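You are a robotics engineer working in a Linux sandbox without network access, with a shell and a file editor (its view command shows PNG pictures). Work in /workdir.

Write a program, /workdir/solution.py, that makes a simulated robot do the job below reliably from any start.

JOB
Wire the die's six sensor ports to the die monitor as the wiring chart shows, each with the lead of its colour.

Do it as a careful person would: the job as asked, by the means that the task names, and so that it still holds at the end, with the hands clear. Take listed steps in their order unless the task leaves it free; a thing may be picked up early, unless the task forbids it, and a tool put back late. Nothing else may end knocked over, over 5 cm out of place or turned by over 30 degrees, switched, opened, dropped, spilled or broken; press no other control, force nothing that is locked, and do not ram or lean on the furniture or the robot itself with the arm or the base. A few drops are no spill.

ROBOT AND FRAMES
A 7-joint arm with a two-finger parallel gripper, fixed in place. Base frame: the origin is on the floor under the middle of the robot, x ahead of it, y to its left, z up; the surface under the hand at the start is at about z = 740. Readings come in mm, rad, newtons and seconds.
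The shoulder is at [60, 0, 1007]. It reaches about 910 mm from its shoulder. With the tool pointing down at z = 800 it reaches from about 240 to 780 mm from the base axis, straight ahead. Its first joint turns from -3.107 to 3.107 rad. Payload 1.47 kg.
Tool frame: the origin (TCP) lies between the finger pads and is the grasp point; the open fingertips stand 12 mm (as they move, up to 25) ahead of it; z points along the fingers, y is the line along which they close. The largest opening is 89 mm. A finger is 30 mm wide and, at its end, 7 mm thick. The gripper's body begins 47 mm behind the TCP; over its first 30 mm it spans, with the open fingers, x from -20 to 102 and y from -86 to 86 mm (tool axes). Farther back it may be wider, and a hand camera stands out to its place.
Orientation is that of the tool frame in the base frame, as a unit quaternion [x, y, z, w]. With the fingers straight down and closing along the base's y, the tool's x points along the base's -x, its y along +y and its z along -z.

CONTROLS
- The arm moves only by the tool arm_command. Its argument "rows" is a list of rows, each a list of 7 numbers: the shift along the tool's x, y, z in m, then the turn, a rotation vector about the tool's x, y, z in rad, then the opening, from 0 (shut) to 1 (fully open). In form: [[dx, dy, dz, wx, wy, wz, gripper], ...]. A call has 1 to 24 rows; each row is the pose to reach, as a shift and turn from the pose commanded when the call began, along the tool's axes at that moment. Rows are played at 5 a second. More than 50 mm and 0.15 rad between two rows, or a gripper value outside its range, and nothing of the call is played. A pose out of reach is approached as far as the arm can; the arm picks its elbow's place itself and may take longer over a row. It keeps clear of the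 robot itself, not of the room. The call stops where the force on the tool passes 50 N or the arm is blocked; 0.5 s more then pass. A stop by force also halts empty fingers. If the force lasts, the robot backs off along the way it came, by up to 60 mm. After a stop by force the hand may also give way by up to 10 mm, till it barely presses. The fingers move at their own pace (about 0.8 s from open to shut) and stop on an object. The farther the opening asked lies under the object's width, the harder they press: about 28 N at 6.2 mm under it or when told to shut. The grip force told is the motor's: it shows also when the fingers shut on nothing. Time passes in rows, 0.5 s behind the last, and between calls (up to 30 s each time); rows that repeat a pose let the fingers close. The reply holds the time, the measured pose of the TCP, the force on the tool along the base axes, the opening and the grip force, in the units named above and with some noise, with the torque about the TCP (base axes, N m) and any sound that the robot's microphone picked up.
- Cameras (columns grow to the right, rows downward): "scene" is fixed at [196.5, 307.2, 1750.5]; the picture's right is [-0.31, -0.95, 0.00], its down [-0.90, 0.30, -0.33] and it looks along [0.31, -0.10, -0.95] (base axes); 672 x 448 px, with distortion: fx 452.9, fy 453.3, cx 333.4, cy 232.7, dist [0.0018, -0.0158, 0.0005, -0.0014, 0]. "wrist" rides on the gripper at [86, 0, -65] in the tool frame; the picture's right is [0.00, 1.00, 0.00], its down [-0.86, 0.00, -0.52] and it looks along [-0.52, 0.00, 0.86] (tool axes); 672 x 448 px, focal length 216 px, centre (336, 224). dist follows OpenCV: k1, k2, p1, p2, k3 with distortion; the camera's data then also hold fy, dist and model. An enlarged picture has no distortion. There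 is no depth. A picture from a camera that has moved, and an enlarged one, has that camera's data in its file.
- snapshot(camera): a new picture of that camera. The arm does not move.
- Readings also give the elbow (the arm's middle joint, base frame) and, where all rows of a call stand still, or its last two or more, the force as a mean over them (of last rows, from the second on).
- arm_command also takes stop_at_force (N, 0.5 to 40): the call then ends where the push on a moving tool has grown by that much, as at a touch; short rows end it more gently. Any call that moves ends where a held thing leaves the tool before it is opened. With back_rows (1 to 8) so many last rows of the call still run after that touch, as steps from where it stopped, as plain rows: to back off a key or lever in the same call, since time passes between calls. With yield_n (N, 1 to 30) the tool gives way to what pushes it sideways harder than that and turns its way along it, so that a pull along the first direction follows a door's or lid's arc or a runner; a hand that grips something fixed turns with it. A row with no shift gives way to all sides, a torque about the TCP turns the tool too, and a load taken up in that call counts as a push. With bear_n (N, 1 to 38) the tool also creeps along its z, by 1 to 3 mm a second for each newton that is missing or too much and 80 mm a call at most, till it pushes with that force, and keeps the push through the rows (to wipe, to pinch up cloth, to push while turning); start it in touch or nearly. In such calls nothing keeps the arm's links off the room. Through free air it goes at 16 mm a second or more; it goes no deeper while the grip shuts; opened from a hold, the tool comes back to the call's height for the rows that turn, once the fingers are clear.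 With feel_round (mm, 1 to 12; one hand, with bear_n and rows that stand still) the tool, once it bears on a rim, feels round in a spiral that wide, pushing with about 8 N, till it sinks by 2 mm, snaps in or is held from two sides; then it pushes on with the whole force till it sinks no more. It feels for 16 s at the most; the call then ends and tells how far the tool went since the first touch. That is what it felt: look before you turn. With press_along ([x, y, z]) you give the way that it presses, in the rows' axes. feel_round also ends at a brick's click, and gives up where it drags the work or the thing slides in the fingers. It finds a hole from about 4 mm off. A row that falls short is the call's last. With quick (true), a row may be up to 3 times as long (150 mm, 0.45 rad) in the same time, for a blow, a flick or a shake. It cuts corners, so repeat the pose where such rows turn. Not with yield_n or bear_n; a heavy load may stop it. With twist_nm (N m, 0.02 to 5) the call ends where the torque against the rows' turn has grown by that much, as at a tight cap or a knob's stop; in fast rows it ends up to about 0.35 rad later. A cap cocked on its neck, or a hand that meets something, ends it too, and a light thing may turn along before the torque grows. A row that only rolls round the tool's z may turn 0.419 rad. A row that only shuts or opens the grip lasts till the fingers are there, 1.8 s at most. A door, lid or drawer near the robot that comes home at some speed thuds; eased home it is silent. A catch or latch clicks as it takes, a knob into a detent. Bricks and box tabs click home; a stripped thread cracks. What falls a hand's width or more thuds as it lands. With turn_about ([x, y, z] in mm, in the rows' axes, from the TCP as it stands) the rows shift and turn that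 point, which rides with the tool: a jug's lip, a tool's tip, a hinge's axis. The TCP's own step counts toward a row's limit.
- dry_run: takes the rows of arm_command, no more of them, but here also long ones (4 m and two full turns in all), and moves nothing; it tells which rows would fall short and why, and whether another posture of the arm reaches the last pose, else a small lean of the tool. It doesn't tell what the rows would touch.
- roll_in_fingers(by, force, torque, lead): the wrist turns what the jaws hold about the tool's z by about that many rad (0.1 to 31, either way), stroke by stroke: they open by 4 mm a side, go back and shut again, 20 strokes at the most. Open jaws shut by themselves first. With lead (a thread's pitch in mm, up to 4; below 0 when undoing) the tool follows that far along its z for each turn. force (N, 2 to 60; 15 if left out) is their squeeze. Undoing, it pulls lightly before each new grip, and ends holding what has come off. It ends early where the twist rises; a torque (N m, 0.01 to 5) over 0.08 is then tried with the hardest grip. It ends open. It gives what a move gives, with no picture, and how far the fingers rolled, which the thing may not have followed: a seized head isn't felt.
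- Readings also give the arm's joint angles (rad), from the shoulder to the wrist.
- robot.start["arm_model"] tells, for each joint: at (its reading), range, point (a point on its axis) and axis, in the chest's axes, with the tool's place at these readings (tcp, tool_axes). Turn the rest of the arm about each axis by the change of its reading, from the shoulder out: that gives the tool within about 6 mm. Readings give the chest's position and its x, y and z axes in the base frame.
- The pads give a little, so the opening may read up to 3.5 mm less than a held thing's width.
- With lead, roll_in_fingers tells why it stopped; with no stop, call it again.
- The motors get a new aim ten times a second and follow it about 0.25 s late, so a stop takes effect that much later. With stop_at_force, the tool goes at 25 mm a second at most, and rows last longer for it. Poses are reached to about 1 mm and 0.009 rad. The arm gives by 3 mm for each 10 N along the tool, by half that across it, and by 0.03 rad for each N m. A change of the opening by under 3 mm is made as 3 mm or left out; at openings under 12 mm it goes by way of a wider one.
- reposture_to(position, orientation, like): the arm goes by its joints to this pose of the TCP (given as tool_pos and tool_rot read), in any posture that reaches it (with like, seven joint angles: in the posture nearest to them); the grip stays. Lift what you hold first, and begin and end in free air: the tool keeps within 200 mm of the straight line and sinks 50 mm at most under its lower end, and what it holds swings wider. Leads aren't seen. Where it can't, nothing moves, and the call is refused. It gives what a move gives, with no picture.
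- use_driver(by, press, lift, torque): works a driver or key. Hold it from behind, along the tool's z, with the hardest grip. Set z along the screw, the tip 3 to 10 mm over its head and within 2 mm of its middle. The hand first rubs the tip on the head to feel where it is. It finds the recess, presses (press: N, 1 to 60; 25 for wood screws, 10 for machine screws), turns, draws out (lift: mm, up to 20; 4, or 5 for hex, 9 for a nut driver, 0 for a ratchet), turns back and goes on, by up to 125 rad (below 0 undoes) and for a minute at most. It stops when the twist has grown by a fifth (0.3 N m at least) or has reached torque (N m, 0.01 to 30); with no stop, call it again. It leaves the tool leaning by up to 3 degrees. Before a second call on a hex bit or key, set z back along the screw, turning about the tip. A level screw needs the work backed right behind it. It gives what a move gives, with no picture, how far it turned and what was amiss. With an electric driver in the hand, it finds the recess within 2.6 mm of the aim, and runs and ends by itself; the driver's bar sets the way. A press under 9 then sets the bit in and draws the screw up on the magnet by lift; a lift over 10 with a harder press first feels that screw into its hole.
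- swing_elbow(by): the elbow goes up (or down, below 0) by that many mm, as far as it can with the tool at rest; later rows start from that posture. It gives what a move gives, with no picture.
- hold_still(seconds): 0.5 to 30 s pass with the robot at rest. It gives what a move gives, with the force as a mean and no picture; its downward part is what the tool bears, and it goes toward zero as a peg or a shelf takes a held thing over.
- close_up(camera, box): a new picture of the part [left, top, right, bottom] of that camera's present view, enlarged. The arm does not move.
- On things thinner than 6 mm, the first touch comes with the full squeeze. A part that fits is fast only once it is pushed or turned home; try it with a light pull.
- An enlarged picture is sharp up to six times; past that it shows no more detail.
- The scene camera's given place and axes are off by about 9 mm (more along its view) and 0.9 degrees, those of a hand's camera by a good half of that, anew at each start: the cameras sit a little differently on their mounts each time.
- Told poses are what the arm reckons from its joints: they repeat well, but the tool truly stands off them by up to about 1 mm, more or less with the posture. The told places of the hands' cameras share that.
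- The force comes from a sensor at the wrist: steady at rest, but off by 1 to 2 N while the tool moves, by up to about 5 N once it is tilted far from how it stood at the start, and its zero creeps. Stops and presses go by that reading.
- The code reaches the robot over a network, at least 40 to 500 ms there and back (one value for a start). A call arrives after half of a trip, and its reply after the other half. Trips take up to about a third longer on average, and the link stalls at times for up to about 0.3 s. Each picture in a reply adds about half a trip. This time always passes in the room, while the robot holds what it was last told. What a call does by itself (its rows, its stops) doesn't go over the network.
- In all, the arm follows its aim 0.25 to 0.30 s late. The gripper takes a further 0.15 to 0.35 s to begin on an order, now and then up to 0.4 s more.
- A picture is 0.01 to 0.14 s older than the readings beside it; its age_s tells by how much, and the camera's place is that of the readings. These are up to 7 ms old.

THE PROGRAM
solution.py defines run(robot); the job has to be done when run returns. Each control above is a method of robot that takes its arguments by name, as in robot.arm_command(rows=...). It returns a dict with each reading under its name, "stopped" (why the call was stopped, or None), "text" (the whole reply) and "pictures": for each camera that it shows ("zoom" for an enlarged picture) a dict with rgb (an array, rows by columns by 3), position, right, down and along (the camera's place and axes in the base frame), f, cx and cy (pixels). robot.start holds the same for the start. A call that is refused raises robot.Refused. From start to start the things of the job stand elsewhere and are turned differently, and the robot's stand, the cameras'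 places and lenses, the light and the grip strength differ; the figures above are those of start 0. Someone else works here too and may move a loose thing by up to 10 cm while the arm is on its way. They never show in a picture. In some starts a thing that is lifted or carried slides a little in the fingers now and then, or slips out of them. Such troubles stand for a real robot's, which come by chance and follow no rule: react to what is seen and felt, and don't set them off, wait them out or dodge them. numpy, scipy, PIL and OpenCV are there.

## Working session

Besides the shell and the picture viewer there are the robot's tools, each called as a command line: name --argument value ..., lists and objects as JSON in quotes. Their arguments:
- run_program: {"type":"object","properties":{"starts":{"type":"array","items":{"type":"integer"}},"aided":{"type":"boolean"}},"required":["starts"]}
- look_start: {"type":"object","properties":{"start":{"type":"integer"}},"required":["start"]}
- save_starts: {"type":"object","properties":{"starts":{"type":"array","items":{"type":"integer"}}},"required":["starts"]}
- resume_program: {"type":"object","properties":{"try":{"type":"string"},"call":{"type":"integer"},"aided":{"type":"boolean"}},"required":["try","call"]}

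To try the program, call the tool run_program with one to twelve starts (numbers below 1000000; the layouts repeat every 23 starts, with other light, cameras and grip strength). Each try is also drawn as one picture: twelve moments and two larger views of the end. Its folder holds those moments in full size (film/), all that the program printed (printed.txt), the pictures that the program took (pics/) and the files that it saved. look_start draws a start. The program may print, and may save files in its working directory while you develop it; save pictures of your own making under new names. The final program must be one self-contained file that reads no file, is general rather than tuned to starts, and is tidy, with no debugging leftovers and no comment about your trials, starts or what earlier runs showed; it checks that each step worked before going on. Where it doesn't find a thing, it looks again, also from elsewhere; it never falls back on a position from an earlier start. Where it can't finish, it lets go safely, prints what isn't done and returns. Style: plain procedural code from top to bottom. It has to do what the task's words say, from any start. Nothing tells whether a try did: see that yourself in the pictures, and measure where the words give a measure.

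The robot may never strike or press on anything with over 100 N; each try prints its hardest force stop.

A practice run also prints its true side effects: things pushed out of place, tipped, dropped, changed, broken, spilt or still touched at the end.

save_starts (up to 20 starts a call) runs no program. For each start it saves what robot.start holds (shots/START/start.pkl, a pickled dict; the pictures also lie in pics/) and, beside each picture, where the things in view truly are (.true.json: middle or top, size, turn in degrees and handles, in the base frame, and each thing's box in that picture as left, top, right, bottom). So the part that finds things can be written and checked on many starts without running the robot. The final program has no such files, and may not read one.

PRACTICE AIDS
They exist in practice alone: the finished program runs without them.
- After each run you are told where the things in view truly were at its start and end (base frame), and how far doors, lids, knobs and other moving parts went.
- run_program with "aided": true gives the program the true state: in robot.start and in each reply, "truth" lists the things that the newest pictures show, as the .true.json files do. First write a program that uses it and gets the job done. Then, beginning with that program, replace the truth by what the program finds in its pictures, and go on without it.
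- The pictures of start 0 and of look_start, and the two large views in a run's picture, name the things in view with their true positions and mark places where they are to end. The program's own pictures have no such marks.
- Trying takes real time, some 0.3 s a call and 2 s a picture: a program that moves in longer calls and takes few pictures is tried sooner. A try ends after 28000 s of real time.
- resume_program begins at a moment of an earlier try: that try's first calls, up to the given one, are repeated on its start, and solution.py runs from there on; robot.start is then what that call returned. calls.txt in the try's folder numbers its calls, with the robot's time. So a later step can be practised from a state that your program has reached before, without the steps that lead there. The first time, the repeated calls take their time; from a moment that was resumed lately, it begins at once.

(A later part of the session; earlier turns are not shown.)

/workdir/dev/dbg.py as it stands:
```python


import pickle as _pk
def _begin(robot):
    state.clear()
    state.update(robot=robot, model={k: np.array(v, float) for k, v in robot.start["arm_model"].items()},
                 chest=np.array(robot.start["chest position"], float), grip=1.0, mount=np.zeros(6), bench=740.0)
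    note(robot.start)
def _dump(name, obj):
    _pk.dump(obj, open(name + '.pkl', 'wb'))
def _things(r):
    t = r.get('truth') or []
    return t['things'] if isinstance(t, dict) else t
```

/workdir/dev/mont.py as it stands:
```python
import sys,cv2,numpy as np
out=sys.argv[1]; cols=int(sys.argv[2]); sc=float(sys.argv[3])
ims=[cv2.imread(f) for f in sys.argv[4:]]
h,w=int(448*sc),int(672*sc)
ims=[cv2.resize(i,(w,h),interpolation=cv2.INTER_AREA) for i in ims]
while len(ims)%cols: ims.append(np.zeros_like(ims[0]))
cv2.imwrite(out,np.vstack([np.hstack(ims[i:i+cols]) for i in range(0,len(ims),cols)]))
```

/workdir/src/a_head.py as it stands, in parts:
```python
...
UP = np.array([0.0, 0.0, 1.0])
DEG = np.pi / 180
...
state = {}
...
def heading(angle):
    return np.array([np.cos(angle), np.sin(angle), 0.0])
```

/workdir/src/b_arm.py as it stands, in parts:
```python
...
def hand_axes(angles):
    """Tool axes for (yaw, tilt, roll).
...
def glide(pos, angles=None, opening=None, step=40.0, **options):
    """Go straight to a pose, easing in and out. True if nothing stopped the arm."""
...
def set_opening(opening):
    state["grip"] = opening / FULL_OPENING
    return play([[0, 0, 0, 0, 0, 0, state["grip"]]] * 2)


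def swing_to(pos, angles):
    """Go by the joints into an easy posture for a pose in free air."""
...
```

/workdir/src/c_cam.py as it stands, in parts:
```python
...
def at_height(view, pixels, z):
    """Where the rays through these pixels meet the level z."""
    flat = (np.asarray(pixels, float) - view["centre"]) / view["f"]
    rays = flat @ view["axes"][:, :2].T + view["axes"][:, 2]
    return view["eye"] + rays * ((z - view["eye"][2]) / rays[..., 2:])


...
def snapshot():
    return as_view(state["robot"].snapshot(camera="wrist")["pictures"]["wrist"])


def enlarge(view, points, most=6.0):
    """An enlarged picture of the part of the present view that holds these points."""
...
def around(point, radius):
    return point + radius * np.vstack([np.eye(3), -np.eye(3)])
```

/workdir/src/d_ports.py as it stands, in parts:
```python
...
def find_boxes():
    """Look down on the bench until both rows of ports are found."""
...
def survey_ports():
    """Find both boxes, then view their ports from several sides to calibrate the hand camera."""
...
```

run_program --starts '[0,11,13,14,15,16,17,18,19,21,22,29]' --aided true

```text
start 0: the program ran to its end; ended at 116 s after 87 calls; force stops 0; side effects: none; picture: runs/009_start0/film.png
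truly, at the start (base frame, mm): yellow lead middle [527.0, 75.0, 743.0]; yellow plug middle [537.0, 347.0, 747.0], turned -2.0 degrees; yellow plug middle [517.0, -196.0, 747.0], turned 178.0 degrees; blue lead middle [430.0, 137.0, 743.0]; blue plug middle [430.0, 389.0, 747.0], turned -180.0 degrees; blue plug middle [430.0, -114.0, 747.0], turned 0.0 degrees; red lead middle [655.0, 239.0, 743.0]; red plug middle [700.0, 507.0, 747.0], turned -10.0 degrees; red plug middle [608.0, -28.0, 747.0], turned 170.0 degrees; green lead middle [492.0, 265.0, 743.0]; green plug middle [482.0, 517.0, 747.0], turned 2.0 degrees; green plug middle [502.0, 14.0, 747.0], turned -177.0 degrees; white lead middle [590.0, 144.0, 743.0]; white plug middle [591.0, 396.0, 747.0], turned -1.0 degrees; white plug middle [589.0, -108.0, 747.0], turned -180.0 degrees; orange lead middle [476.0, 115.0, 743.0]
truly, at the end (base frame, mm): yellow lead middle [527.0, 75.0, 743.0]; yellow plug middle [537.0, 347.0, 747.0], turned -2.0 degrees; yellow plug middle [517.0, -196.0, 747.0], turned 178.0 degrees; blue lead middle [430.0, 137.0, 743.0]; blue plug middle [430.0, 389.0, 747.0], turned -180.0 degrees; blue plug middle [430.0, -114.0, 747.0], turned 0.0 degrees; red lead middle [655.0, 239.0, 743.0]; red plug middle [700.0, 507.0, 747.0], turned -10.0 degrees; red plug middle [608.0, -28.0, 747.0], turned 170.0 degrees; green lead middle [492.0, 265.0, 743.0]; green plug middle [482.0, 517.0, 747.0], turned 2.0 degrees; green plug middle [502.0, 14.0, 747.0], turned -177.0 degrees; white lead middle [590.0, 144.0, 743.0]; white plug middle [591.0, 396.0, 747.0], turned -1.0 degrees; white plug middle [589.0, -108.0, 747.0], turned -180.0 degrees; orange lead middle [476.0, 115.0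, 743.0]
True [-0.63  1.23  3.45] [-0.14 -0.11  0.22] {'die': array([676.64, -10.21, 789.31,  -0.05]), 'monitor': array([706.02, 261.92, 789.26,  -0.18])} 739.2845647581437
True
True
True
True

start 11: the program ran to its end; ended at 107 s after 70 calls; force stops 0; side effects: none; picture: runs/009_start11/film.png
truly, at the start (base frame, mm): yellow lead middle [456.0, 231.0, 743.0]; yellow plug middle [471.0, 502.0, 747.0], turned -3.0 degrees; yellow plug middle [440.0, -40.0, 747.0], turned 177.0 degrees; blue lead middle [335.0, 131.0, 746.0]; blue plug middle [503.0, 245.0, 751.0], turned 82.0 degrees; blue plug middle [302.0, -99.0, 747.0], turned 5.0 degrees; red lead middle [512.0, 80.0, 743.0]; red plug middle [509.0, 351.0, 747.0], turned -1.0 degrees; red plug middle [510.0, -192.0, 747.0], turned 180.0 degrees; green lead middle [328.0, 249.0, 744.0]; green plug middle [305.0, 493.0, 747.0], turned 174.0 degrees; green plug middle [447.0, 40.0, 751.0], turned 47.0 degrees; white lead middle [525.0, 179.0, 743.0]; white plug middle [521.0, 430.0, 747.0], turned -178.0 degrees; white plug middle [528.0, -73.0, 747.0], turned -178.0 degrees; orange lead middle [387.0, 226.0, 743.0]
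truly, at the end (base frame, mm): yellow lead middle [456.0, 231.0, 743.0]; yellow plug middle [471.0, 502.0, 747.0], turned -3.0 degrees; yellow plug middle [440.0, -40.0, 747.0], turned 177.0 degrees; blue lead middle [335.0, 131.0, 746.0]; blue plug middle [503.0, 245.0, 751.0], turned 82.0 degrees; blue plug middle [302.0, -99.0, 747.0], turned 5.0 degrees; red lead middle [512.0, 80.0, 743.0]; red plug middle [509.0, 351.0, 747.0], turned -1.0 degrees; red plug middle [510.0, -192.0, 747.0], turned 180.0 degrees; green lead middle [328.0, 249.0, 744.0]; green plug middle [305.0, 493.0, 747.0], turned 174.0 degrees; white lead middle [525.0, 179.0, 743.0]; white plug middle [521.0, 430.0, 747.0], turned -178.0 degrees; white plug middle [528.0, -73.0, 747.0], turned -178.0 degrees; orange lead middle [387.0, 226.0, 743.0]; orange plug middle [400.0, 498.0, 747.0], turned -3.0 degrees
True [3.03 4.07 4.  ] [ 0.01 -0.11 -0.79] {'die': array([604.07, -10.27, 788.9 ,   0.05]), 'monitor': array([599.44, 260.31, 789.4 ,   0.03])} 739.150323271134
True
True
True
True

start 13: the program ran to its end; ended at 80 s after 70 calls; force stops 0; side effects: none; picture: runs/009_start13/film.png
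truly, at the start (base frame, mm): yellow lead middle [390.0, 219.0, 743.0]; yellow plug middle [388.0, 491.0, 747.0], turned 0.0 degrees; yellow plug middle [392.0, -52.0, 747.0], turned -180.0 degrees; blue lead middle [267.0, 102.0, 743.0]; blue plug middle [263.0, 354.0, 747.0], turned -179.0 degrees; blue plug middle [272.0, -149.0, 747.0], turned 1.0 degrees; red lead middle [451.0, 237.0, 743.0]; red plug middle [429.0, 508.0, 747.0], turned 4.0 degrees; red plug middle [470.0, -34.0, 747.0], turned -176.0 degrees; green lead middle [486.0, 60.0, 743.0]; green plug middle [473.0, 311.0, 747.0], turned 3.0 degrees; green plug middle [499.0, -192.0, 747.0], turned -177.0 degrees; white lead middle [423.0, 180.0, 743.0]; white plug middle [423.0, 432.0, 747.0], turned 0.0 degrees; white plug middle [423.0, -72.0, 747.0], turned -179.0 degrees; orange lead middle [318.0, 269.0, 743.0]
truly, at the end (base frame, mm): yellow lead middle [390.0, 219.0, 743.0]; yellow plug middle [388.0, 491.0, 747.0], turned 0.0 degrees; yellow plug middle [392.0, -52.0, 747.0], turned -180.0 degrees; blue lead middle [267.0, 102.0, 743.0]; blue plug middle [263.0, 354.0, 747.0], turned -179.0 degrees; blue plug middle [272.0, -149.0, 747.0], turned 1.0 degrees; red lead middle [451.0, 237.0, 743.0]; red plug middle [429.0, 508.0, 747.0], turned 4.0 degrees; red plug middle [470.0, -34.0, 747.0], turned -176.0 degrees; green lead middle [486.0, 60.0, 743.0]; green plug middle [473.0, 311.0, 747.0], turned 3.0 degrees; green plug middle [499.0, -192.0, 747.0], turned -177.0 degrees; white lead middle [423.0, 180.0, 743.0]; white plug middle [423.0, 432.0, 747.0], turned 0.0 degrees; white plug middle [423.0, -72.0, 747.0], turned -179.0 degrees; orange lead middle [318.0, 269.0, 743.0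]
True [ 2.68 -4.82  3.78] [-0.2   0.27 -0.01] {'die': array([568.71,  50.13, 789.3 ,  -0.07]), 'monitor': array([568.66, 339.7 , 789.27,   0.11])} 739.2868244307747
True
True
True
True
no reach {'name': 'blue plug', 'centre': [272.0, -149.0, 747.0], 'size': [15.0, 15.0, 56.0], 'yaw': 1.0, 'tilt': 90, 'foot_top_z': [740.0, 755.0]}

start 14: the program ran to its end; ended at 77 s after 71 calls; force stops 0; side effects: none; picture: runs/009_start14/film.png
truly, at the start (base frame, mm): yellow lead middle [440.0, 240.0, 743.0]; yellow plug middle [440.0, 512.0, 747.0], turned 0.0 degrees; yellow plug middle [440.0, -31.0, 747.0], turned 180.0 degrees; blue lead middle [329.0, 215.0, 743.0]; blue plug middle [330.0, 467.0, 747.0], turned -180.0 degrees; blue plug middle [329.0, -37.0, 747.0], turned 0.0 degrees; red lead middle [546.0, 353.0, 743.0]; red plug middle [506.0, 590.0, 747.0], turned 178.0 degrees; red plug middle [731.0, 282.0, 747.0], turned 117.0 degrees; green lead middle [397.0, 299.0, 743.0]; green plug middle [401.0, 551.0, 747.0], turned -1.0 degrees; green plug middle [394.0, 47.0, 747.0], turned 180.0 degrees; white lead middle [481.0, 172.0, 743.0]; white plug middle [471.0, 424.0, 747.0], turned 4.0 degrees; white plug middle [499.0, -78.0, 747.0], turned -169.0 degrees; orange lead middle [375.0, 152.0, 743.0]
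truly, at the end (base frame, mm): yellow lead middle [440.0, 240.0, 743.0]; yellow plug middle [440.0, 512.0, 747.0], turned 0.0 degrees; yellow plug middle [440.0, -31.0, 747.0], turned 180.0 degrees; blue lead middle [329.0, 215.0, 743.0]; blue plug middle [330.0, 467.0, 747.0], turned -180.0 degrees; blue plug middle [329.0, -37.0, 747.0], turned 0.0 degrees; red lead middle [546.0, 353.0, 743.0]; red plug middle [506.0, 590.0, 747.0], turned 178.0 degrees; red plug middle [731.0, 282.0, 747.0], turned 117.0 degrees; green lead middle [397.0, 299.0, 743.0]; green plug middle [401.0, 551.0, 747.0], turned -1.0 degrees; green plug middle [394.0, 47.0, 747.0], turned 180.0 degrees; white lead middle [481.0, 172.0, 743.0]; white plug middle [471.0, 424.0, 747.0], turned 4.0 degrees; white plug middle [499.0, -78.0, 747.0], turned -169.0 degrees; orange lead middle [375.0, 152.0, 743.0]
True [ 6.1  -3.51  4.43] [-0.5   0.28  0.3 ] {'die': array([602.08,  95.46, 789.15,   0.19]), 'monitor': array([590.36, 380.01, 789.25,  -0.01])} 739.1963851890478
True
False
True
True

start 15: the program ran to its end; ended at 78 s after 77 calls; force stops 0; side effects: none; picture: runs/009_start15/film.png
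truly, at the start (base frame, mm): yellow lead middle [544.0, 129.0, 746.0]; yellow plug middle [527.0, 400.0, 747.0], turned -1.0 degrees; yellow plug middle [529.0, -141.0, 747.0], turned 173.0 degrees; blue lead middle [407.0, 117.0, 743.0]; blue plug middle [404.0, 368.0, 747.0], turned -179.0 degrees; blue plug middle [411.0, -135.0, 747.0], turned 1.0 degrees; red lead middle [610.0, 134.0, 743.0]; red plug middle [608.0, 405.0, 747.0], turned 0.0 degrees; red plug middle [609.0, -138.0, 747.0], turned -180.0 degrees; green lead middle [531.0, 46.0, 745.0]; green plug middle [445.0, 280.0, 748.0], turned 28.0 degrees; green plug middle [568.0, -202.0, 747.0], turned -177.0 degrees; white lead middle [593.0, 247.0, 743.0]; white plug middle [597.0, 498.0, 747.0], turned -1.0 degrees; white plug middle [590.0, -5.0, 747.0], turned 180.0 degrees; orange lead middle [483.0, 191.0, 743.0]
truly, at the end (base frame, mm): yellow lead middle [544.0, 129.0, 746.0]; yellow plug middle [527.0, 400.0, 747.0], turned -1.0 degrees; yellow plug middle [529.0, -141.0, 747.0], turned 173.0 degrees; blue lead middle [407.0, 117.0, 743.0]; blue plug middle [404.0, 368.0, 747.0], turned -179.0 degrees; blue plug middle [411.0, -135.0, 747.0], turned 1.0 degrees; red lead middle [610.0, 134.0, 743.0]; red plug middle [608.0, 405.0, 747.0], turned 0.0 degrees; red plug middle [609.0, -138.0, 747.0], turned -180.0 degrees; green lead middle [531.0, 46.0, 745.0]; green plug middle [445.0, 280.0, 748.0], turned 28.0 degrees; green plug middle [568.0, -202.0, 747.0], turned -177.0 degrees; white lead middle [593.0, 247.0, 743.0]; white plug middle [597.0, 498.0, 747.0], turned -1.0 degrees; white plug middle [590.0, -5.0, 747.0], turned 180.0 degrees; orange lead middle [483.0, 191.0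, 743.0]
True [0.63 5.35 1.71] [ 0.11 -0.02  0.14] {'die': array([681.51,   0.79, 789.63,  -0.  ]), 'monitor': array([706.29, 283.28, 791.02,   0.29])} 740.3280620881268
True
True
True
True

start 16: the program ran to its end; ended at 116 s after 81 calls; force stops 0; side effects: none; picture: runs/009_start16/film.png
truly, at the start (base frame, mm): yellow lead middle [528.0, -7.0, 743.0]; yellow plug middle [532.0, 264.0, 747.0], turned -1.0 degrees; yellow plug middle [527.0, -279.0, 747.0], turned 180.0 degrees; blue lead middle [311.0, 119.0, 743.0]; blue plug middle [312.0, 370.0, 747.0], turned 180.0 degrees; blue plug middle [311.0, -133.0, 747.0], turned 0.0 degrees; red lead middle [550.0, 159.0, 744.0]; red plug middle [598.0, 427.0, 747.0], turned -9.0 degrees; red plug middle [502.0, -108.0, 747.0], turned 175.0 degrees; green lead middle [400.0, 43.0, 743.0]; green plug middle [412.0, 294.0, 747.0], turned 174.0 degrees; green plug middle [395.0, -209.0, 747.0], turned -1.0 degrees; white lead middle [493.0, 160.0, 743.0]; white plug middle [530.0, 409.0, 747.0], turned -9.0 degrees; white plug middle [456.0, -89.0, 747.0], turned 172.0 degrees; orange lead middle [378.0, 131.0, 743.0]
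truly, at the end (base frame, mm): yellow lead middle [528.0, -7.0, 743.0]; yellow plug middle [532.0, 264.0, 747.0], turned -1.0 degrees; yellow plug middle [527.0, -279.0, 747.0], turned 180.0 degrees; blue lead middle [311.0, 119.0, 743.0]; blue plug middle [312.0, 370.0, 747.0], turned 180.0 degrees; blue plug middle [311.0, -133.0, 747.0], turned 0.0 degrees; red lead middle [550.0, 159.0, 744.0]; red plug middle [598.0, 427.0, 747.0], turned -9.0 degrees; red plug middle [502.0, -108.0, 747.0], turned 175.0 degrees; green lead middle [400.0, 43.0, 743.0]; green plug middle [412.0, 294.0, 747.0], turned 174.0 degrees; green plug middle [395.0, -209.0, 747.0], turned -1.0 degrees; white lead middle [493.0, 160.0, 743.0]; white plug middle [530.0, 409.0, 747.0], turned -9.0 degrees; white plug middle [456.0, -89.0, 747.0], turned 172.0 degrees; orange lead middle [378.0, 131.0, 743.0]
True [-4.85  2.22  2.07] [ 0.18  0.04 -0.25] {'die': array([574.04, -65.26, 789.58,   0.  ]), 'monitor': array([606.34, 204.69, 789.62,  -0.11])} 739.5970539144892
True
True
True
True
no reach {'name': 'blue plug', 'centre': [311.0, -133.0, 747.0], 'size': [15.0, 15.0, 56.0], 'yaw': 0.0, 'tilt': 90, 'foot_top_z': [740.0, 755.0]}

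start 17: the program ran to its end; ended at 62 s after 63 calls; force stops 0; side effects: none; picture: runs/009_start17/film.png
truly, at the start (base frame, mm): yellow lead middle [472.0, 387.0, 743.0]; yellow plug middle [451.0, 658.0, 747.0], turned -176.0 degrees; yellow plug middle [488.0, 117.0, 747.0], turned -176.0 degrees; blue lead middle [354.0, 255.0, 743.0]; blue plug middle [348.0, 506.0, 747.0], turned -177.0 degrees; blue plug middle [357.0, 3.0, 747.0], turned 1.0 degrees; red lead middle [568.0, 312.0, 743.0]; red plug middle [611.0, 568.0, 748.0], turned -8.0 degrees; red plug middle [563.0, 46.0, 747.0], turned 176.0 degrees; green lead middle [463.0, 293.0, 744.0]; green plug middle [515.0, 536.0, 747.0], turned 160.0 degrees; green plug middle [449.0, 42.0, 747.0], turned -2.0 degrees; white lead middle [581.0, 398.0, 743.0]; white plug middle [642.0, 642.0, 747.0], turned 166.0 degrees; white plug middle [537.0, 150.0, 747.0], turned -7.0 degrees; orange lead middle [378.0, 352.0, 743.0]
truly, at the end (base frame, mm): yellow lead middle [472.0, 387.0, 743.0]; yellow plug middle [451.0, 658.0, 747.0], turned -176.0 degrees; yellow plug middle [488.0, 117.0, 747.0], turned -176.0 degrees; blue lead middle [354.0, 255.0, 743.0]; blue plug middle [348.0, 506.0, 747.0], turned -177.0 degrees; blue plug middle [357.0, 3.0, 747.0], turned 1.0 degrees; red lead middle [568.0, 312.0, 743.0]; red plug middle [611.0, 568.0, 748.0], turned -8.0 degrees; red plug middle [563.0, 46.0, 747.0], turned 176.0 degrees; green lead middle [463.0, 293.0, 744.0]; green plug middle [515.0, 536.0, 747.0], turned 160.0 degrees; green plug middle [449.0, 42.0, 747.0], turned -2.0 degrees; white lead middle [581.0, 398.0, 743.0]; white plug middle [642.0, 642.0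, 747.0], turned 166.0 degrees; white plug middle [537.0, 150.0, 747.0], turned -7.0 degrees; orange lead middle [378.0, 352.0, 743.0]
True [-0.46  0.43 -1.75] [-0.55 -0.06 -0.56] {'die': array([631.81, 128.6 , 789.35,   0.01]), 'monitor': array([628.07, 411.45, 792.32,   0.08])} 740.835761612836
True
False
True
True
no reach {'name': 'white plug', 'centre': [642.0, 642.0, 747.0], 'size': [15.0, 15.0, 56.0], 'yaw': 166.0, 'tilt': 90, 'foot_top_z': [739.0, 756.0]}

start 18: the program ran to its end; ended at 82 s after 76 calls; force stops 0; side effects: none; picture: runs/009_start18/film.png
truly, at the start (base frame, mm): yellow lead middle [419.0, 409.0, 744.0]; yellow plug middle [373.0, 676.0, 747.0], turned -173.0 degrees; yellow plug middle [444.0, 140.0, 747.0], turned 1.0 degrees; blue lead middle [325.0, 253.0, 743.0]; blue plug middle [319.0, 505.0, 747.0], turned -179.0 degrees; blue plug middle [331.0, 2.0, 747.0], turned 1.0 degrees; red lead middle [559.0, 368.0, 743.0]; red plug middle [616.0, 633.0, 747.0], turned -10.0 degrees; red plug middle [464.0, 117.0, 748.0], turned 151.0 degrees; green lead middle [395.0, 267.0, 743.0]; green plug middle [419.0, 514.0, 747.0], turned 166.0 degrees; green plug middle [396.0, 16.0, 747.0], turned -1.0 degrees; white lead middle [508.0, 229.0, 743.0]; white plug middle [483.0, 480.0, 747.0], turned 2.0 degrees; white plug middle [530.0, -21.0, 747.0], turned -177.0 degrees; orange lead middle [363.0, 200.0, 743.0]
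truly, at the end (base frame, mm): yellow lead middle [419.0, 409.0, 744.0]; yellow plug middle [373.0, 676.0, 747.0], turned -173.0 degrees; yellow plug middle [444.0, 140.0, 747.0], turned 1.0 degrees; blue lead middle [325.0, 253.0, 743.0]; blue plug middle [319.0, 505.0, 747.0], turned -179.0 degrees; blue plug middle [331.0, 2.0, 747.0], turned 1.0 degrees; red lead middle [559.0, 368.0, 743.0]; red plug middle [616.0, 633.0, 747.0], turned -10.0 degrees; red plug middle [464.0, 117.0, 748.0], turned 151.0 degrees; green lead middle [395.0, 267.0, 743.0]; green plug middle [419.0, 514.0, 747.0], turned 166.0 degrees; green plug middle [396.0, 16.0, 747.0], turned -1.0 degrees; white lead middle [508.0, 229.0, 743.0]; white plug middle [483.0, 480.0, 747.0], turned 2.0 degrees; white plug middle [530.0, -21.0, 747.0], turned -177.0 degrees; orange lead middle [363.0, 200.0, 743.0]
True [ 5.1  -2.23 -5.18] [-0.31  0.05 -1.81] {'die': array([615.99, 154.41, 787.61,   0.05]), 'monitor': array([602.18, 423.42, 791.22,   0.28])} 739.4138858018206
True
False
True
True

start 19: the program ran to its end; ended at 52 s after 49 calls; force stops 0; side effects: none; picture: runs/009_start19/film.png
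truly, at the start (base frame, mm): yellow lead middle [441.0, 340.0, 743.0]; yellow plug middle [451.0, 608.0, 747.0], turned -13.0 degrees; yellow plug middle [439.0, 69.0, 747.0], turned 178.0 degrees; blue lead middle [314.0, 283.0, 743.0]; blue plug middle [321.0, 535.0, 747.0], turned 179.0 degrees; blue plug middle [308.0, 31.0, 747.0], turned -2.0 degrees; red lead middle [517.0, 319.0, 743.0]; red plug middle [518.0, 591.0, 747.0], turned 0.0 degrees; red plug middle [513.0, 47.0, 747.0], turned 180.0 degrees; green lead middle [407.0, 257.0, 743.0]; green plug middle [409.0, 508.0, 747.0], turned -1.0 degrees; green plug middle [405.0, 5.0, 747.0], turned -180.0 degrees; white lead middle [534.0, 201.0, 744.0]; white plug middle [727.0, 263.0, 770.0], turned 32.0 degrees; white plug middle [470.0, -7.0, 747.0], turned 4.0 degrees; orange lead middle [377.0, 321.0, 743.0]
truly, at the end (base frame, mm): yellow lead middle [441.0, 340.0, 743.0]; yellow plug middle [451.0, 608.0, 747.0], turned -13.0 degrees; yellow plug middle [439.0, 69.0, 747.0], turned 178.0 degrees; blue lead middle [314.0, 283.0, 743.0]; blue plug middle [321.0, 535.0, 747.0], turned 179.0 degrees; blue plug middle [308.0, 31.0, 747.0], turned -2.0 degrees; red lead middle [517.0, 319.0, 743.0]; red plug middle [518.0, 591.0, 747.0], turned 0.0 degrees; red plug middle [513.0, 47.0, 747.0], turned 180.0 degrees; green lead middle [407.0, 257.0, 743.0]; green plug middle [409.0, 508.0, 747.0], turned -1.0 degrees; green plug middle [405.0, 5.0, 747.0], turned -180.0 degrees; white lead middle [534.0, 201.0, 744.0]; white plug middle [727.0, 263.0, 770.0], turned 32.0 degrees; white plug middle [470.0, -7.0, 747.0], turned 4.0 degrees; orange lead middle [377.0, 321.0, 743.0]
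True [-5.18  3.34  8.88] [-0.58  0.03  0.28] {'monitor': array([579.51, 404.35, 789.56,   0.02]), 'die': array([590.03, 134.54, 789.35,  -0.12])} 739.4543487886183
True
False
True
True
no reach {'name': 'white plug', 'centre': [727.0, 263.0, 770.0], 'size': [15.0, 15.0, 56.0], 'yaw': 32.0, 'tilt': 115, 'foot_top_z': [750.0, 791.0]}

start 21: the program ran to its end; ended at 157 s after 94 calls; force stops 0; side effects: none; picture: runs/009_start21/film.png
truly, at the start (base frame, mm): yellow lead middle [527.0, 204.0, 745.0]; yellow plug middle [532.0, 475.0, 747.0], turned -8.0 degrees; yellow plug middle [508.0, -62.0, 747.0], turned 158.0 degrees; blue lead middle [430.0, 27.0, 746.0]; blue plug middle [557.0, -18.0, 748.0], turned 14.0 degrees; blue plug middle [361.0, -164.0, 747.0], turned 0.0 degrees; red lead middle [565.0, 48.0, 743.0]; red plug middle [557.0, 320.0, 747.0], turned 1.0 degrees; red plug middle [571.0, -223.0, 747.0], turned -179.0 degrees; green lead middle [460.0, 22.0, 743.0]; green plug middle [440.0, 273.0, 747.0], turned -9.0 degrees; green plug middle [481.0, -229.0, 747.0], turned 1.0 degrees; white lead middle [498.0, 118.0, 743.0]; white plug middle [492.0, 360.0, 747.0], turned 168.0 degrees; white plug middle [510.0, -123.0, 747.0], turned -15.0 degrees; orange lead middle [375.0, 154.0, 743.0]
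truly, at the end (base frame, mm): yellow lead middle [527.0, 204.0, 745.0]; yellow plug middle [532.0, 475.0, 747.0], turned -8.0 degrees; yellow plug middle [508.0, -62.0, 747.0], turned 158.0 degrees; blue lead middle [430.0, 27.0, 746.0]; blue plug middle [557.0, -18.0, 748.0], turned 14.0 degrees; blue plug middle [361.0, -164.0, 747.0], turned 0.0 degrees; red lead middle [565.0, 48.0, 743.0]; red plug middle [557.0, 320.0, 747.0], turned 1.0 degrees; red plug middle [571.0, -223.0, 747.0], turned -179.0 degrees; green lead middle [460.0, 22.0, 743.0]; green plug middle [440.0, 273.0, 747.0], turned -9.0 degrees; green plug middle [481.0, -229.0, 747.0], turned 1.0 degrees; white lead middle [498.0, 118.0, 743.0]; white plug middle [492.0, 360.0, 747.0], turned 168.0 degrees; white plug middle [510.0, -123.0, 747.0], turned -15.0 degrees; orange lead middle [375.0, 154.0, 743.0]
True [ 4.25 -1.8  -6.77] [0.08 0.11 0.42] {'die': array([635.76, -43.75, 789.71,  -0.06]), 'monitor': array([649.02, 220.06, 789.29,   0.12])} 739.5021152022819
True
True
True
True

start 22: the program ran to its end; ended at 94 s after 87 calls; force stops 0; side effects: none; picture: runs/009_start22/film.png
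truly, at the start (base frame, mm): yellow lead middle [546.0, 171.0, 743.0]; yellow plug middle [561.0, 442.0, 747.0], turned -6.0 degrees; yellow plug middle [526.0, -98.0, 747.0], turned 176.0 degrees; blue lead middle [436.0, 187.0, 743.0]; blue plug middle [451.0, 439.0, 747.0], turned 177.0 degrees; blue plug middle [421.0, -64.0, 747.0], turned -4.0 degrees; red lead middle [659.0, 136.0, 743.0]; red plug middle [714.0, 402.0, 747.0], turned 167.0 degrees; red plug middle [637.0, -134.0, 747.0], turned 0.0 degrees; green lead middle [499.0, 80.0, 743.0]; green plug middle [499.0, 332.0, 747.0], turned -1.0 degrees; green plug middle [499.0, -172.0, 747.0], turned -179.0 degrees; white lead middle [598.0, 185.0, 743.0]; white plug middle [623.0, 435.0, 747.0], turned -6.0 degrees; white plug middle [572.0, -65.0, 747.0], turned 175.0 degrees; orange lead middle [509.0, 20.0, 745.0]
truly, at the end (base frame, mm): yellow lead middle [546.0, 171.0, 743.0]; yellow plug middle [561.0, 442.0, 747.0], turned -6.0 degrees; yellow plug middle [526.0, -98.0, 747.0], turned 176.0 degrees; blue lead middle [436.0, 187.0, 743.0]; blue plug middle [451.0, 439.0, 747.0], turned 177.0 degrees; blue plug middle [421.0, -64.0, 747.0], turned -4.0 degrees; red lead middle [659.0, 136.0, 743.0]; red plug middle [714.0, 402.0, 747.0], turned 167.0 degrees; red plug middle [637.0, -134.0, 747.0], turned 0.0 degrees; green lead middle [499.0, 80.0, 743.0]; green plug middle [499.0, 332.0, 747.0], turned -1.0 degrees; green plug middle [499.0, -172.0, 747.0], turned -179.0 degrees; white lead middle [598.0, 185.0, 743.0]; white plug middle [623.0, 435.0, 747.0], turned -6.0 degrees; white plug middle [572.0, -65.0, 747.0], turned 175.0 degrees; orange lead middle [509.0, 20.0, 745.0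]
True [-3.08 -0.25 -6.88] [-0.29  0.    0.32] {'die': array([713.94, -63.22, 789.75,   0.09]), 'monitor': array([724.07, 213.09, 792.21,   0.05])} 740.9791733281321
True
True
True
True

start 29: the program ran to its end; ended at 68 s after 69 calls; force stops 0; side effects: none; picture: runs/009_start29/film.png
truly, at the start (base frame, mm): yellow lead middle [511.0, 373.0, 743.0]; yellow plug middle [489.0, 644.0, 747.0], turned 5.0 degrees; yellow plug middle [534.0, 102.0, 747.0], turned -175.0 degrees; blue lead middle [312.0, 247.0, 743.0]; blue plug middle [317.0, 499.0, 747.0], turned 179.0 degrees; blue plug middle [309.0, -5.0, 747.0], turned -1.0 degrees; red lead middle [581.0, 229.0, 742.0]; red plug middle [550.0, 499.0, 747.0], turned -171.0 degrees; red plug middle [612.0, -41.0, 747.0], turned 8.0 degrees; green lead middle [358.0, 330.0, 743.0]; green plug middle [318.0, 577.0, 747.0], turned -170.0 degrees; green plug middle [403.0, 84.0, 747.0], turned 3.0 degrees; white lead middle [456.0, 266.0, 743.0]; white plug middle [453.0, 518.0, 747.0], turned 0.0 degrees; white plug middle [458.0, 15.0, 747.0], turned -179.0 degrees; orange lead middle [384.0, 359.0, 743.0]
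truly, at the end (base frame, mm): yellow lead middle [511.0, 373.0, 743.0]; yellow plug middle [489.0, 644.0, 747.0], turned 5.0 degrees; yellow plug middle [534.0, 102.0, 747.0], turned -175.0 degrees; blue lead middle [312.0, 247.0, 743.0]; blue plug middle [317.0, 499.0, 747.0], turned 179.0 degrees; blue plug middle [309.0, -5.0, 747.0], turned -1.0 degrees; red lead middle [581.0, 229.0, 742.0]; red plug middle [550.0, 499.0, 747.0], turned -171.0 degrees; red plug middle [612.0, -41.0, 747.0], turned 8.0 degrees; green lead middle [358.0, 330.0, 743.0]; green plug middle [318.0, 577.0, 747.0], turned -170.0 degrees; green plug middle [403.0, 84.0, 747.0], turned 3.0 degrees; white lead middle [456.0, 266.0, 743.0]; white plug middle [453.0, 518.0, 747.0], turned 0.0 degrees; white plug middle [458.0, 15.0, 747.0], turned -179.0 degrees; orange lead middle [384.0, 359.0, 743.0]
True [ 5.65 -2.19 -5.53] [0.12 0.21 0.29] {'die': array([611.33, 153.23, 793.18,  -0.03]), 'monitor': array([619.98, 434.34, 790.11,   0.05])} 741.6461071458152
True
False
True
True
```

```bash
cd /workdir; cat > dev/load.py <<'EOF'
import glob,pickle,sys,os
src=''.join(open(f).read() for f in sorted(glob.glob('/workdir/src/*.py')))
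exec(compile(src,'src','exec'))
np.set_printoptions(precision=2, suppress=True, linewidth=200)
_s=pickle.load(open('/workdir/shots/0/start.pkl','rb'))
state.update(model={k: np.array(v, float) for k, v in _s["arm_model"].items()},chest=np.array(_s["chest position"], float),mount=np.zeros(6),bench=740.)
def data(n,run='009'):
    D=pickle.load(open(f'/workdir/runs/{run}_start{n}/data.pkl','rb')); state.update({k:D[k] for k in ('mount','rows','bench')}); return D
STARTS=[0,11,13,14,15,16,17,18,19,21,22,29]
def mont(ims,cols,name='v',size=None):
    ims=[i if i.ndim==3 else np.dstack([i]*3) for i in ims]
    if size: ims=[cv2.resize(i,size,interpolation=cv2.INTER_AREA) for i in ims]
    ims=[np.clip(i,0,255).astype(np.uint8) for i in ims]
    while len(ims)%cols: ims.append(np.zeros_like(ims[0]))
    cv2.imwrite(f'/workdir/pics/{name}.png',np.vstack([np.hstack(ims[i:i+cols]) for i in range(0,len(ims),cols)])[:,:,::-1])
EOF
cd dev; python3 -c "
from load import *
ims=[]
for n in (15,17,18,22,29,14):
    D=data(n); ims.append(D['over'][0 if n in(29,) else 1][1][1]['rgb'])
mont(ims,2)
"
```

```text
(no output)
```

View /workdir/pics/v.png

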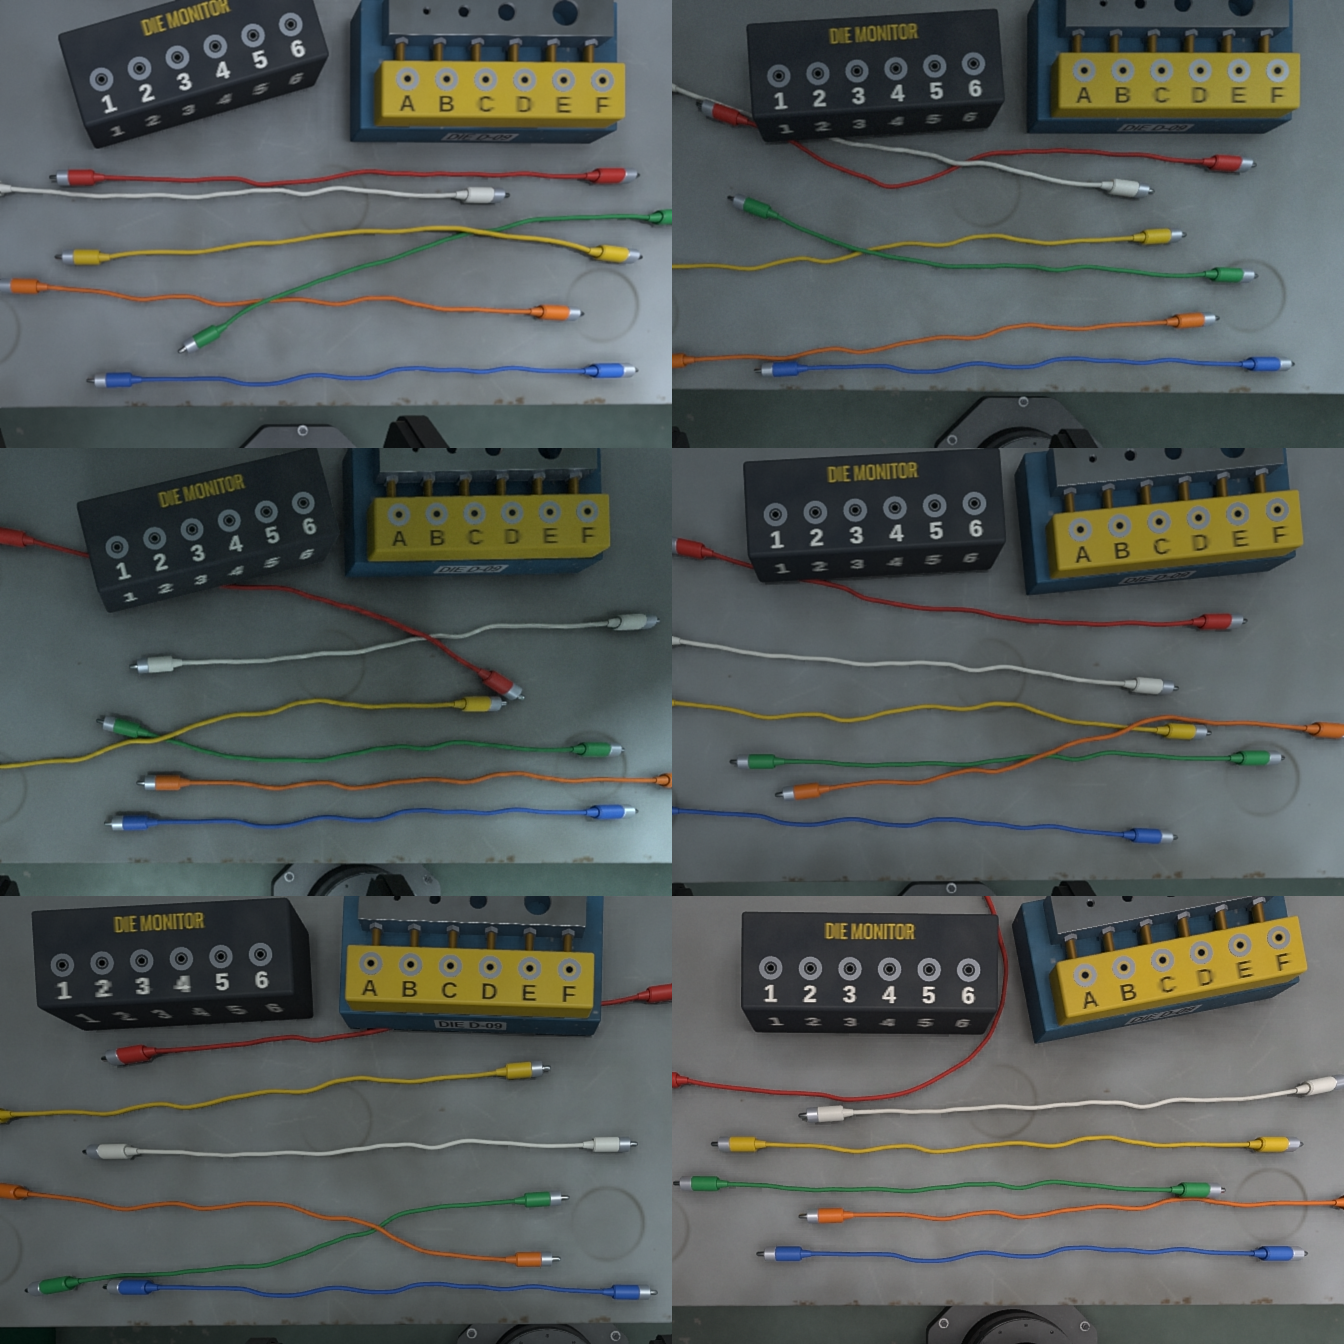

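```bash
cd /workdir; cat > dev/exp2.py <<'EOF'
def boxes(tag):
    old=dict(state['rows']); find_boxes(); print(tag,{k:(state['rows'][k]-old[k])*[1,1,1,57.3] for k in old})
    mid=np.mean([r[:3] for r in state['rows'].values()],axis=0)
    cv2.imwrite(tag+'.png',enlarge(snapshot(),around(mid-[80,0,0],250),1.6)['rgb'][:,:,::-1])
def grab(G,yaw,tilt):
    ang=np.array([yaw,tilt,0]); C=np.array([7.3,0,21.4]) if tilt<-.2 else np.array([0,0,18.5]); p=np.array(G,float)-hand_axes(ang)@C
    set_opening(28); print(swing_to(p+120*UP,ang)); glide(p+20*UP); glide(p-10*UP,step=3,stop_at_force=4); glide(state['pos']+UP*1.0); print(state['pos'],p,set_opening(0)['width'])
def pull(d,n):
    for k in range(n):
        ok=glide(state['pos']+d,step=4,stop_at_force=35); r=state['reply']; print(ok,r['tool_pos'],r['contact_force'],r['width'],r.get('heard'))
        if r['width']<2: break
    glide(np.r_[state['pos'][:2],state['pos'][2]]); set_opening(28); glide(state['pos']+150*UP)
def run(robot):
    np.set_printoptions(precision=1, suppress=True, linewidth=200)
    _begin(robot); survey_ports(); m=state['rows']['monitor']; print(state['rows'])
    find_boxes()
    if abs(m[0]-724)<6:
        grab([712,394,747.5],-103*DEG,-10*DEG); glide(state['pos']+8*UP); pull(np.array([-15,0,0]),12)
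    elif abs(m[0]-602)<6:
        v=pickle.load(open('/workdir/runs/009_start18/data.pkl','rb'))['over'][1][1][1] if 0 else None
        grab([511,300,743],62*DEG,0); glide(state['pos']+8*UP); pull(np.array([-13,7,0]),14)
    else:
        grab([611,-33,747.5],98*DEG,-5*DEG); glide(state['pos']+8*UP); pull(np.array([-15,0,0]),12)
    boxes('end')
EOF
cd dev; python3 -c "
from load import *
D=data(18); v=D['over'][1][1][1]
for uv in [(225,138),(260,140),(300,148),(340,155),(85,105)]: print(at_height(v,uv,743))
D=data(14); v=D['over'][1][1][1]; print(state['rows'])
for k,uv,z in [('monitor',(70,17),790),('monitor',(325,18),790),('monitor',(70,115),790),('monitor',(326,115),790),('monitor',(78,137),740)]:
    r=state['rows'][k]; d=at_height(v,uv,z)-r[:3]; print(k,d@heading(r[3]),d@heading(r[3]+np.pi/2))
for k,uv,z in [('die',(365,146),740),('die',(356,120),770),('die',(378,123),790),('die',(370,58),790),('die',(633,83),790),('die',(341,12),770)]:
    r=state['rows'][k]; d=at_height(v,uv,z)-r[:3]; print(k,d@heading(r[3]),d@heading(r[3]+np.pi/2))
"; cd ..; grep -h -A3 -E "sensor die|monitor|chart" runs/*/pics/*.true.json 2>/dev/null | head -1 | cut -c1-100
```

```text
[565.64 409.35 743.  ]
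[564.68 372.63 743.  ]
[557.62 330.46 743.  ]
[551.59 288.32 743.  ]
[595.57 556.91 743.  ]
{'die': array([602.08,  95.46, 789.15,   0.19]), 'monitor': array([590.36, 380.01, 789.25,  -0.01])}
monitor 49.74411063666524 116.12606814317664
monitor 51.30096936899433 -115.31461642508492
monitor -38.90091256044424 115.5028904454675
monitor -36.57138360045254 -117.10053230147771
monitor -35.74908967691582 121.97835084857728
die -33.495185400448335 121.4448384948943
die -18.310580243795904 139.1619156968592
die -33.25270660101168 129.1469036699533
die 26.00389683774559 125.1039092749661
die -41.857977174138504 -106.02837279791929
die 85.36764281056283 133.68375921828542
```

```bash
cd /workdir/dev; python3 -c "
from load import *
D=data(18); v=D['over'][1][1][1]
im=v['rgb'].astype(float); red=im[...,0]-im[...,1]
for u in (340,360,380,400):
    r=120+red[120:220,u].argmax(); print(at_height(v,(u+.5,r+.5),743))
"; cd ..; sed -i 's/grab(\[511,300,743\],62\*DEG,0)/grab([533,246,743],65*DEG,0)/; /v=pickle.load/d' dev/exp2.py; cat src/[a-d]_*.py dev/dbg.py dev/exp2.py > solution.py
```

```text
[548.99 287.71 743.  ]
[544.41 266.58 743.  ]
[537.74 245.37 743.  ]
[530.01 224.13 743.  ]
```

```bash
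cd /workdir; sed -i 's/grab(\[533,246,743\],65\*DEG,0)/grab([537.7,245.4,743],71*DEG,0)/' dev/exp2.py; cat src/[a-d]_*.py dev/dbg.py dev/exp2.py > solution.py
```

```text
(no output)
```

run_program --starts '[22,18,6]'

```text
start 22: the program ran to its end; ended at 53 s after 39 calls; force stops 0; side effects: none; picture: runs/010_start22/film.png
truly, at the start (base frame, mm): yellow lead middle [546.0, 171.0, 743.0]; yellow plug middle [561.0, 442.0, 747.0], turned -6.0 degrees; yellow plug middle [526.0, -98.0, 747.0], turned 176.0 degrees; blue lead middle [436.0, 187.0, 743.0]; blue plug middle [451.0, 439.0, 747.0], turned 177.0 degrees; blue plug middle [421.0, -64.0, 747.0], turned -4.0 degrees; red lead middle [659.0, 136.0, 743.0]; red plug middle [714.0, 402.0, 747.0], turned 167.0 degrees; red plug middle [637.0, -134.0, 747.0], turned 0.0 degrees; green lead middle [499.0, 80.0, 743.0]; green plug middle [499.0, 332.0, 747.0], turned -1.0 degrees; green plug middle [499.0, -172.0, 747.0], turned -179.0 degrees; white lead middle [598.0, 185.0, 743.0]; white plug middle [623.0, 435.0, 747.0], turned -6.0 degrees; white plug middle [572.0, -65.0, 747.0], turned 175.0 degrees; orange lead middle [509.0, 20.0, 745.0]
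truly, at the end (base frame, mm): yellow lead middle [546.0, 171.0, 743.0]; yellow plug middle [561.0, 442.0, 747.0], turned -6.0 degrees; yellow plug middle [526.0, -98.0, 747.0], turned 176.0 degrees; blue lead middle [436.0, 187.0, 743.0]; blue plug middle [451.0, 439.0, 747.0], turned 177.0 degrees; blue plug middle [421.0, -64.0, 747.0], turned -4.0 degrees; red lead middle [659.0, 136.0, 743.0]; red plug middle [714.0, 402.0, 747.0], turned 167.0 degrees; red plug middle [637.0, -134.0, 747.0], turned 0.0 degrees; green lead middle [499.0, 80.0, 743.0]; green plug middle [499.0, 332.0, 747.0], turned -1.0 degrees; green plug middle [499.0, -172.0, 747.0], turned -179.0 degrees; white lead middle [598.0, 185.0, 743.0]; white plug middle [623.0, 435.0, 747.0], turned -6.0 degrees; white plug middle [572.0, -65.0, 747.0], turned 175.0 degrees; orange lead middle [509.0, 20.0, 745.0]
{'die': array([713.9, -63.2, 789.8,   0.1]), 'monitor': array([724.1, 213.1, 792.3,   0.1])}
False
[711.8 390.9 783.2] [711.3 390.9 765.7] 0.0
True [696.8, 390.2, 791.4] [-0.2, -0.5, 0.6] 0.0 None
end {'die': array([ 0.1, -0.1,  0. ,  0. ]), 'monitor': array([ 0.1, -0. ,  0. , -0. ])}

start 18: the program ran to its end; ended at 73 s after 51 calls; force stops 0; side effects: none; picture: runs/010_start18/film.png
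truly, at the start (base frame, mm): yellow lead middle [419.0, 409.0, 744.0]; yellow plug middle [373.0, 676.0, 747.0], turned -173.0 degrees; yellow plug middle [444.0, 140.0, 747.0], turned 1.0 degrees; blue lead middle [325.0, 253.0, 743.0]; blue plug middle [319.0, 505.0, 747.0], turned -179.0 degrees; blue plug middle [331.0, 2.0, 747.0], turned 1.0 degrees; red lead middle [559.0, 368.0, 743.0]; red plug middle [616.0, 633.0, 747.0], turned -10.0 degrees; red plug middle [464.0, 117.0, 748.0], turned 151.0 degrees; green lead middle [395.0, 267.0, 743.0]; green plug middle [419.0, 514.0, 747.0], turned 166.0 degrees; green plug middle [396.0, 16.0, 747.0], turned -1.0 degrees; white lead middle [508.0, 229.0, 743.0]; white plug middle [483.0, 480.0, 747.0], turned 2.0 degrees; white plug middle [530.0, -21.0, 747.0], turned -177.0 degrees; orange lead middle [363.0, 200.0, 743.0]
truly, at the end (base frame, mm): yellow lead middle [419.0, 411.0, 744.0]; yellow plug middle [378.0, 679.0, 748.0], turned -168.0 degrees; yellow plug middle [435.0, 143.0, 748.0], turned 4.0 degrees; blue lead middle [325.0, 253.0, 743.0]; blue plug middle [319.0, 505.0, 747.0], turned -179.0 degrees; blue plug middle [331.0, 2.0, 747.0], turned 1.0 degrees; red lead middle [476.0, 412.0, 745.0]; red plug middle [619.0, 613.0, 748.0], turned 164.0 degrees; red plug middle [424.0, 222.0, 751.0], turned -140.0 degrees; green lead middle [396.0, 267.0, 743.0]; green plug middle [419.0, 514.0, 748.0], turned 166.0 degrees; green plug middle [396.0, 15.0, 748.0], turned -1.0 degrees; white lead middle [508.0, 229.0, 743.0]; white plug middle [483.0, 480.0, 748.0], turned 7.0 degrees; white plug middle [530.0, -21.0, 748.0], turned -177.0 degrees; orange lead middle [363.0, 200.0, 743.0]
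{'die': array([616. , 154.5, 787.5,   0.1]), 'monitor': array([602.2, 423.6, 791.1,   0.3])}
True
[537.8 245.  766.2] [537.7 245.4 761.5] 3.6
True [524.7, 252.3, 774.0] [-0.2, -0.2, 0.3] 3.6 None
True [511.5, 259.0, 774.0] [0.0, 0.0, 0.4] 3.6 None
True [499.1, 266.3, 773.9] [-0.1, -0.8, 0.1] 3.6 None
True [485.9, 273.3, 774.1] [0.2, 0.0, 0.4] 3.6 None
True [472.4, 280.5, 774.0] [-0.2, -0.4, -0.1] 3.6 None
True [459.9, 287.5, 774.1] [0.8, 1.0, 0.0] 3.6 None
True [447.3, 295.1, 775.0] [3.3, 2.6, 0.2] 3.6 None
True [435.4, 302.7, 774.6] [4.4, 2.8, -0.2] 3.6 None
True [423.5, 310.5, 776.2] [6.5, 4.6, -0.3] 3.6 None
True [412.9, 318.5, 776.7] [9.2, 6.4, -0.8] 3.6 None
True [401.6, 326.4, 777.7] [12.1, 8.2, -1.2] 3.6 None
True [388.9, 332.2, 777.8] [13.1, 7.4, -0.8] 3.6 None
True [376.2, 339.1, 778.0] [13.0, 6.4, -1.5] 4.0 None
True [363.4, 345.5, 777.5] [13.7, 6.2, -0.8] 4.0 None
end {'die': array([ 0.1,  0.1,  0. , -0. ]), 'monitor': array([-13.5, -11.7,   0. ,   7. ])}

start 6: the program ran to its end; ended at 73 s after 49 calls; force stops 0; side effects: none; picture: runs/010_start6/film.png
truly, at the start (base frame, mm): yellow lead middle [511.0, 373.0, 743.0]; yellow plug middle [489.0, 644.0, 747.0], turned 5.0 degrees; yellow plug middle [534.0, 102.0, 747.0], turned -175.0 degrees; blue lead middle [312.0, 247.0, 743.0]; blue plug middle [316.0, 499.0, 747.0], turned 179.0 degrees; blue plug middle [309.0, -5.0, 747.0], turned -1.0 degrees; red lead middle [580.0, 229.0, 742.0]; red plug middle [550.0, 499.0, 747.0], turned -171.0 degrees; red plug middle [612.0, -41.0, 747.0], turned 8.0 degrees; green lead middle [358.0, 330.0, 743.0]; green plug middle [318.0, 577.0, 747.0], turned -170.0 degrees; green plug middle [403.0, 84.0, 747.0], turned 3.0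 degrees; white lead middle [456.0, 267.0, 743.0]; white plug middle [453.0, 518.0, 747.0], turned 0.0 degrees; white plug middle [458.0, 15.0, 747.0], turned -179.0 degrees; orange lead middle [384.0, 359.0, 743.0]
truly, at the end (base frame, mm): yellow lead middle [506.0, 374.0, 743.0]; yellow plug middle [489.0, 644.0, 748.0], turned 4.0 degrees; yellow plug middle [482.0, 107.0, 748.0], turned -18.0 degrees; blue lead middle [312.0, 247.0, 743.0]; blue plug middle [316.0, 499.0, 747.0], turned 179.0 degrees; blue plug middle [309.0, -5.0, 747.0], turned -1.0 degrees; red lead middle [543.0, 230.0, 747.0]; red plug middle [569.0, 495.0, 748.0], turned -179.0 degrees; red plug middle [439.0, -11.0, 752.0], turned -66.0 degrees; green lead middle [358.0, 330.0, 743.0]; green plug middle [318.0, 577.0, 747.0], turned -170.0 degrees; green plug middle [403.0, 84.0, 747.0], turned 3.0 degrees; white lead middle [456.0, 266.0, 743.0]; white plug middle [453.0, 518.0, 748.0], turned -180.0 degrees; white plug middle [463.0, 15.0, 748.0], turned 3.0 degrees; orange lead middle [384.0, 359.0, 743.0]
{'die': array([612.3, 152.2, 794.1,  -0. ]), 'monitor': array([621.4, 432.6, 790.8,   0. ])}
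True
[610.9 -31.4 767.6] [610.8 -31.4 765.9] 14.8
True [597.1, -30.4, 775.8] [1.3, 2.9, -2.0] 14.8 None
True [584.0, -27.6, 776.1] [4.5, 5.9, -2.9] 14.8 None
True [570.7, -25.4, 776.3] [7.8, 8.9, -3.8] 14.8 None
True [558.9, -22.8, 777.4] [12.9, 12.5, -5.0] 15.2 None
True [545.7, -20.4, 778.3] [16.3, 16.0, -6.1] 15.2 None
True [530.2, -19.1, 780.1] [14.3, 18.2, -4.6] 15.2 None
True [515.7, -17.8, 780.4] [14.9, 20.3, -3.7] 15.2 None
True [501.5, -17.3, 781.8] [14.4, 22.3, -3.2] 15.2 None
True [487.3, -15.3, 782.5] [16.6, 25.4, -3.2] 15.2 None
True [472.6, -14.4, 783.2] [17.4, 28.7, -3.3] 14.8 None
True [456.8, -16.3, 782.9] [14.6, 26.8, -2.5] 15.2 None
True [442.5, -16.3, 783.4] [12.0, 24.3, -1.4] 15.2 None
end {'die': array([-1.7, -0.6,  0. ,  0.3]), 'monitor': array([-0., -0.,  0., -0.])}
```

```bash
cd /workdir; python3 dev/mont.py pics/v.png 2 1 runs/010_start18/end.png runs/010_start6/end.png
```

```text
(no output)
```

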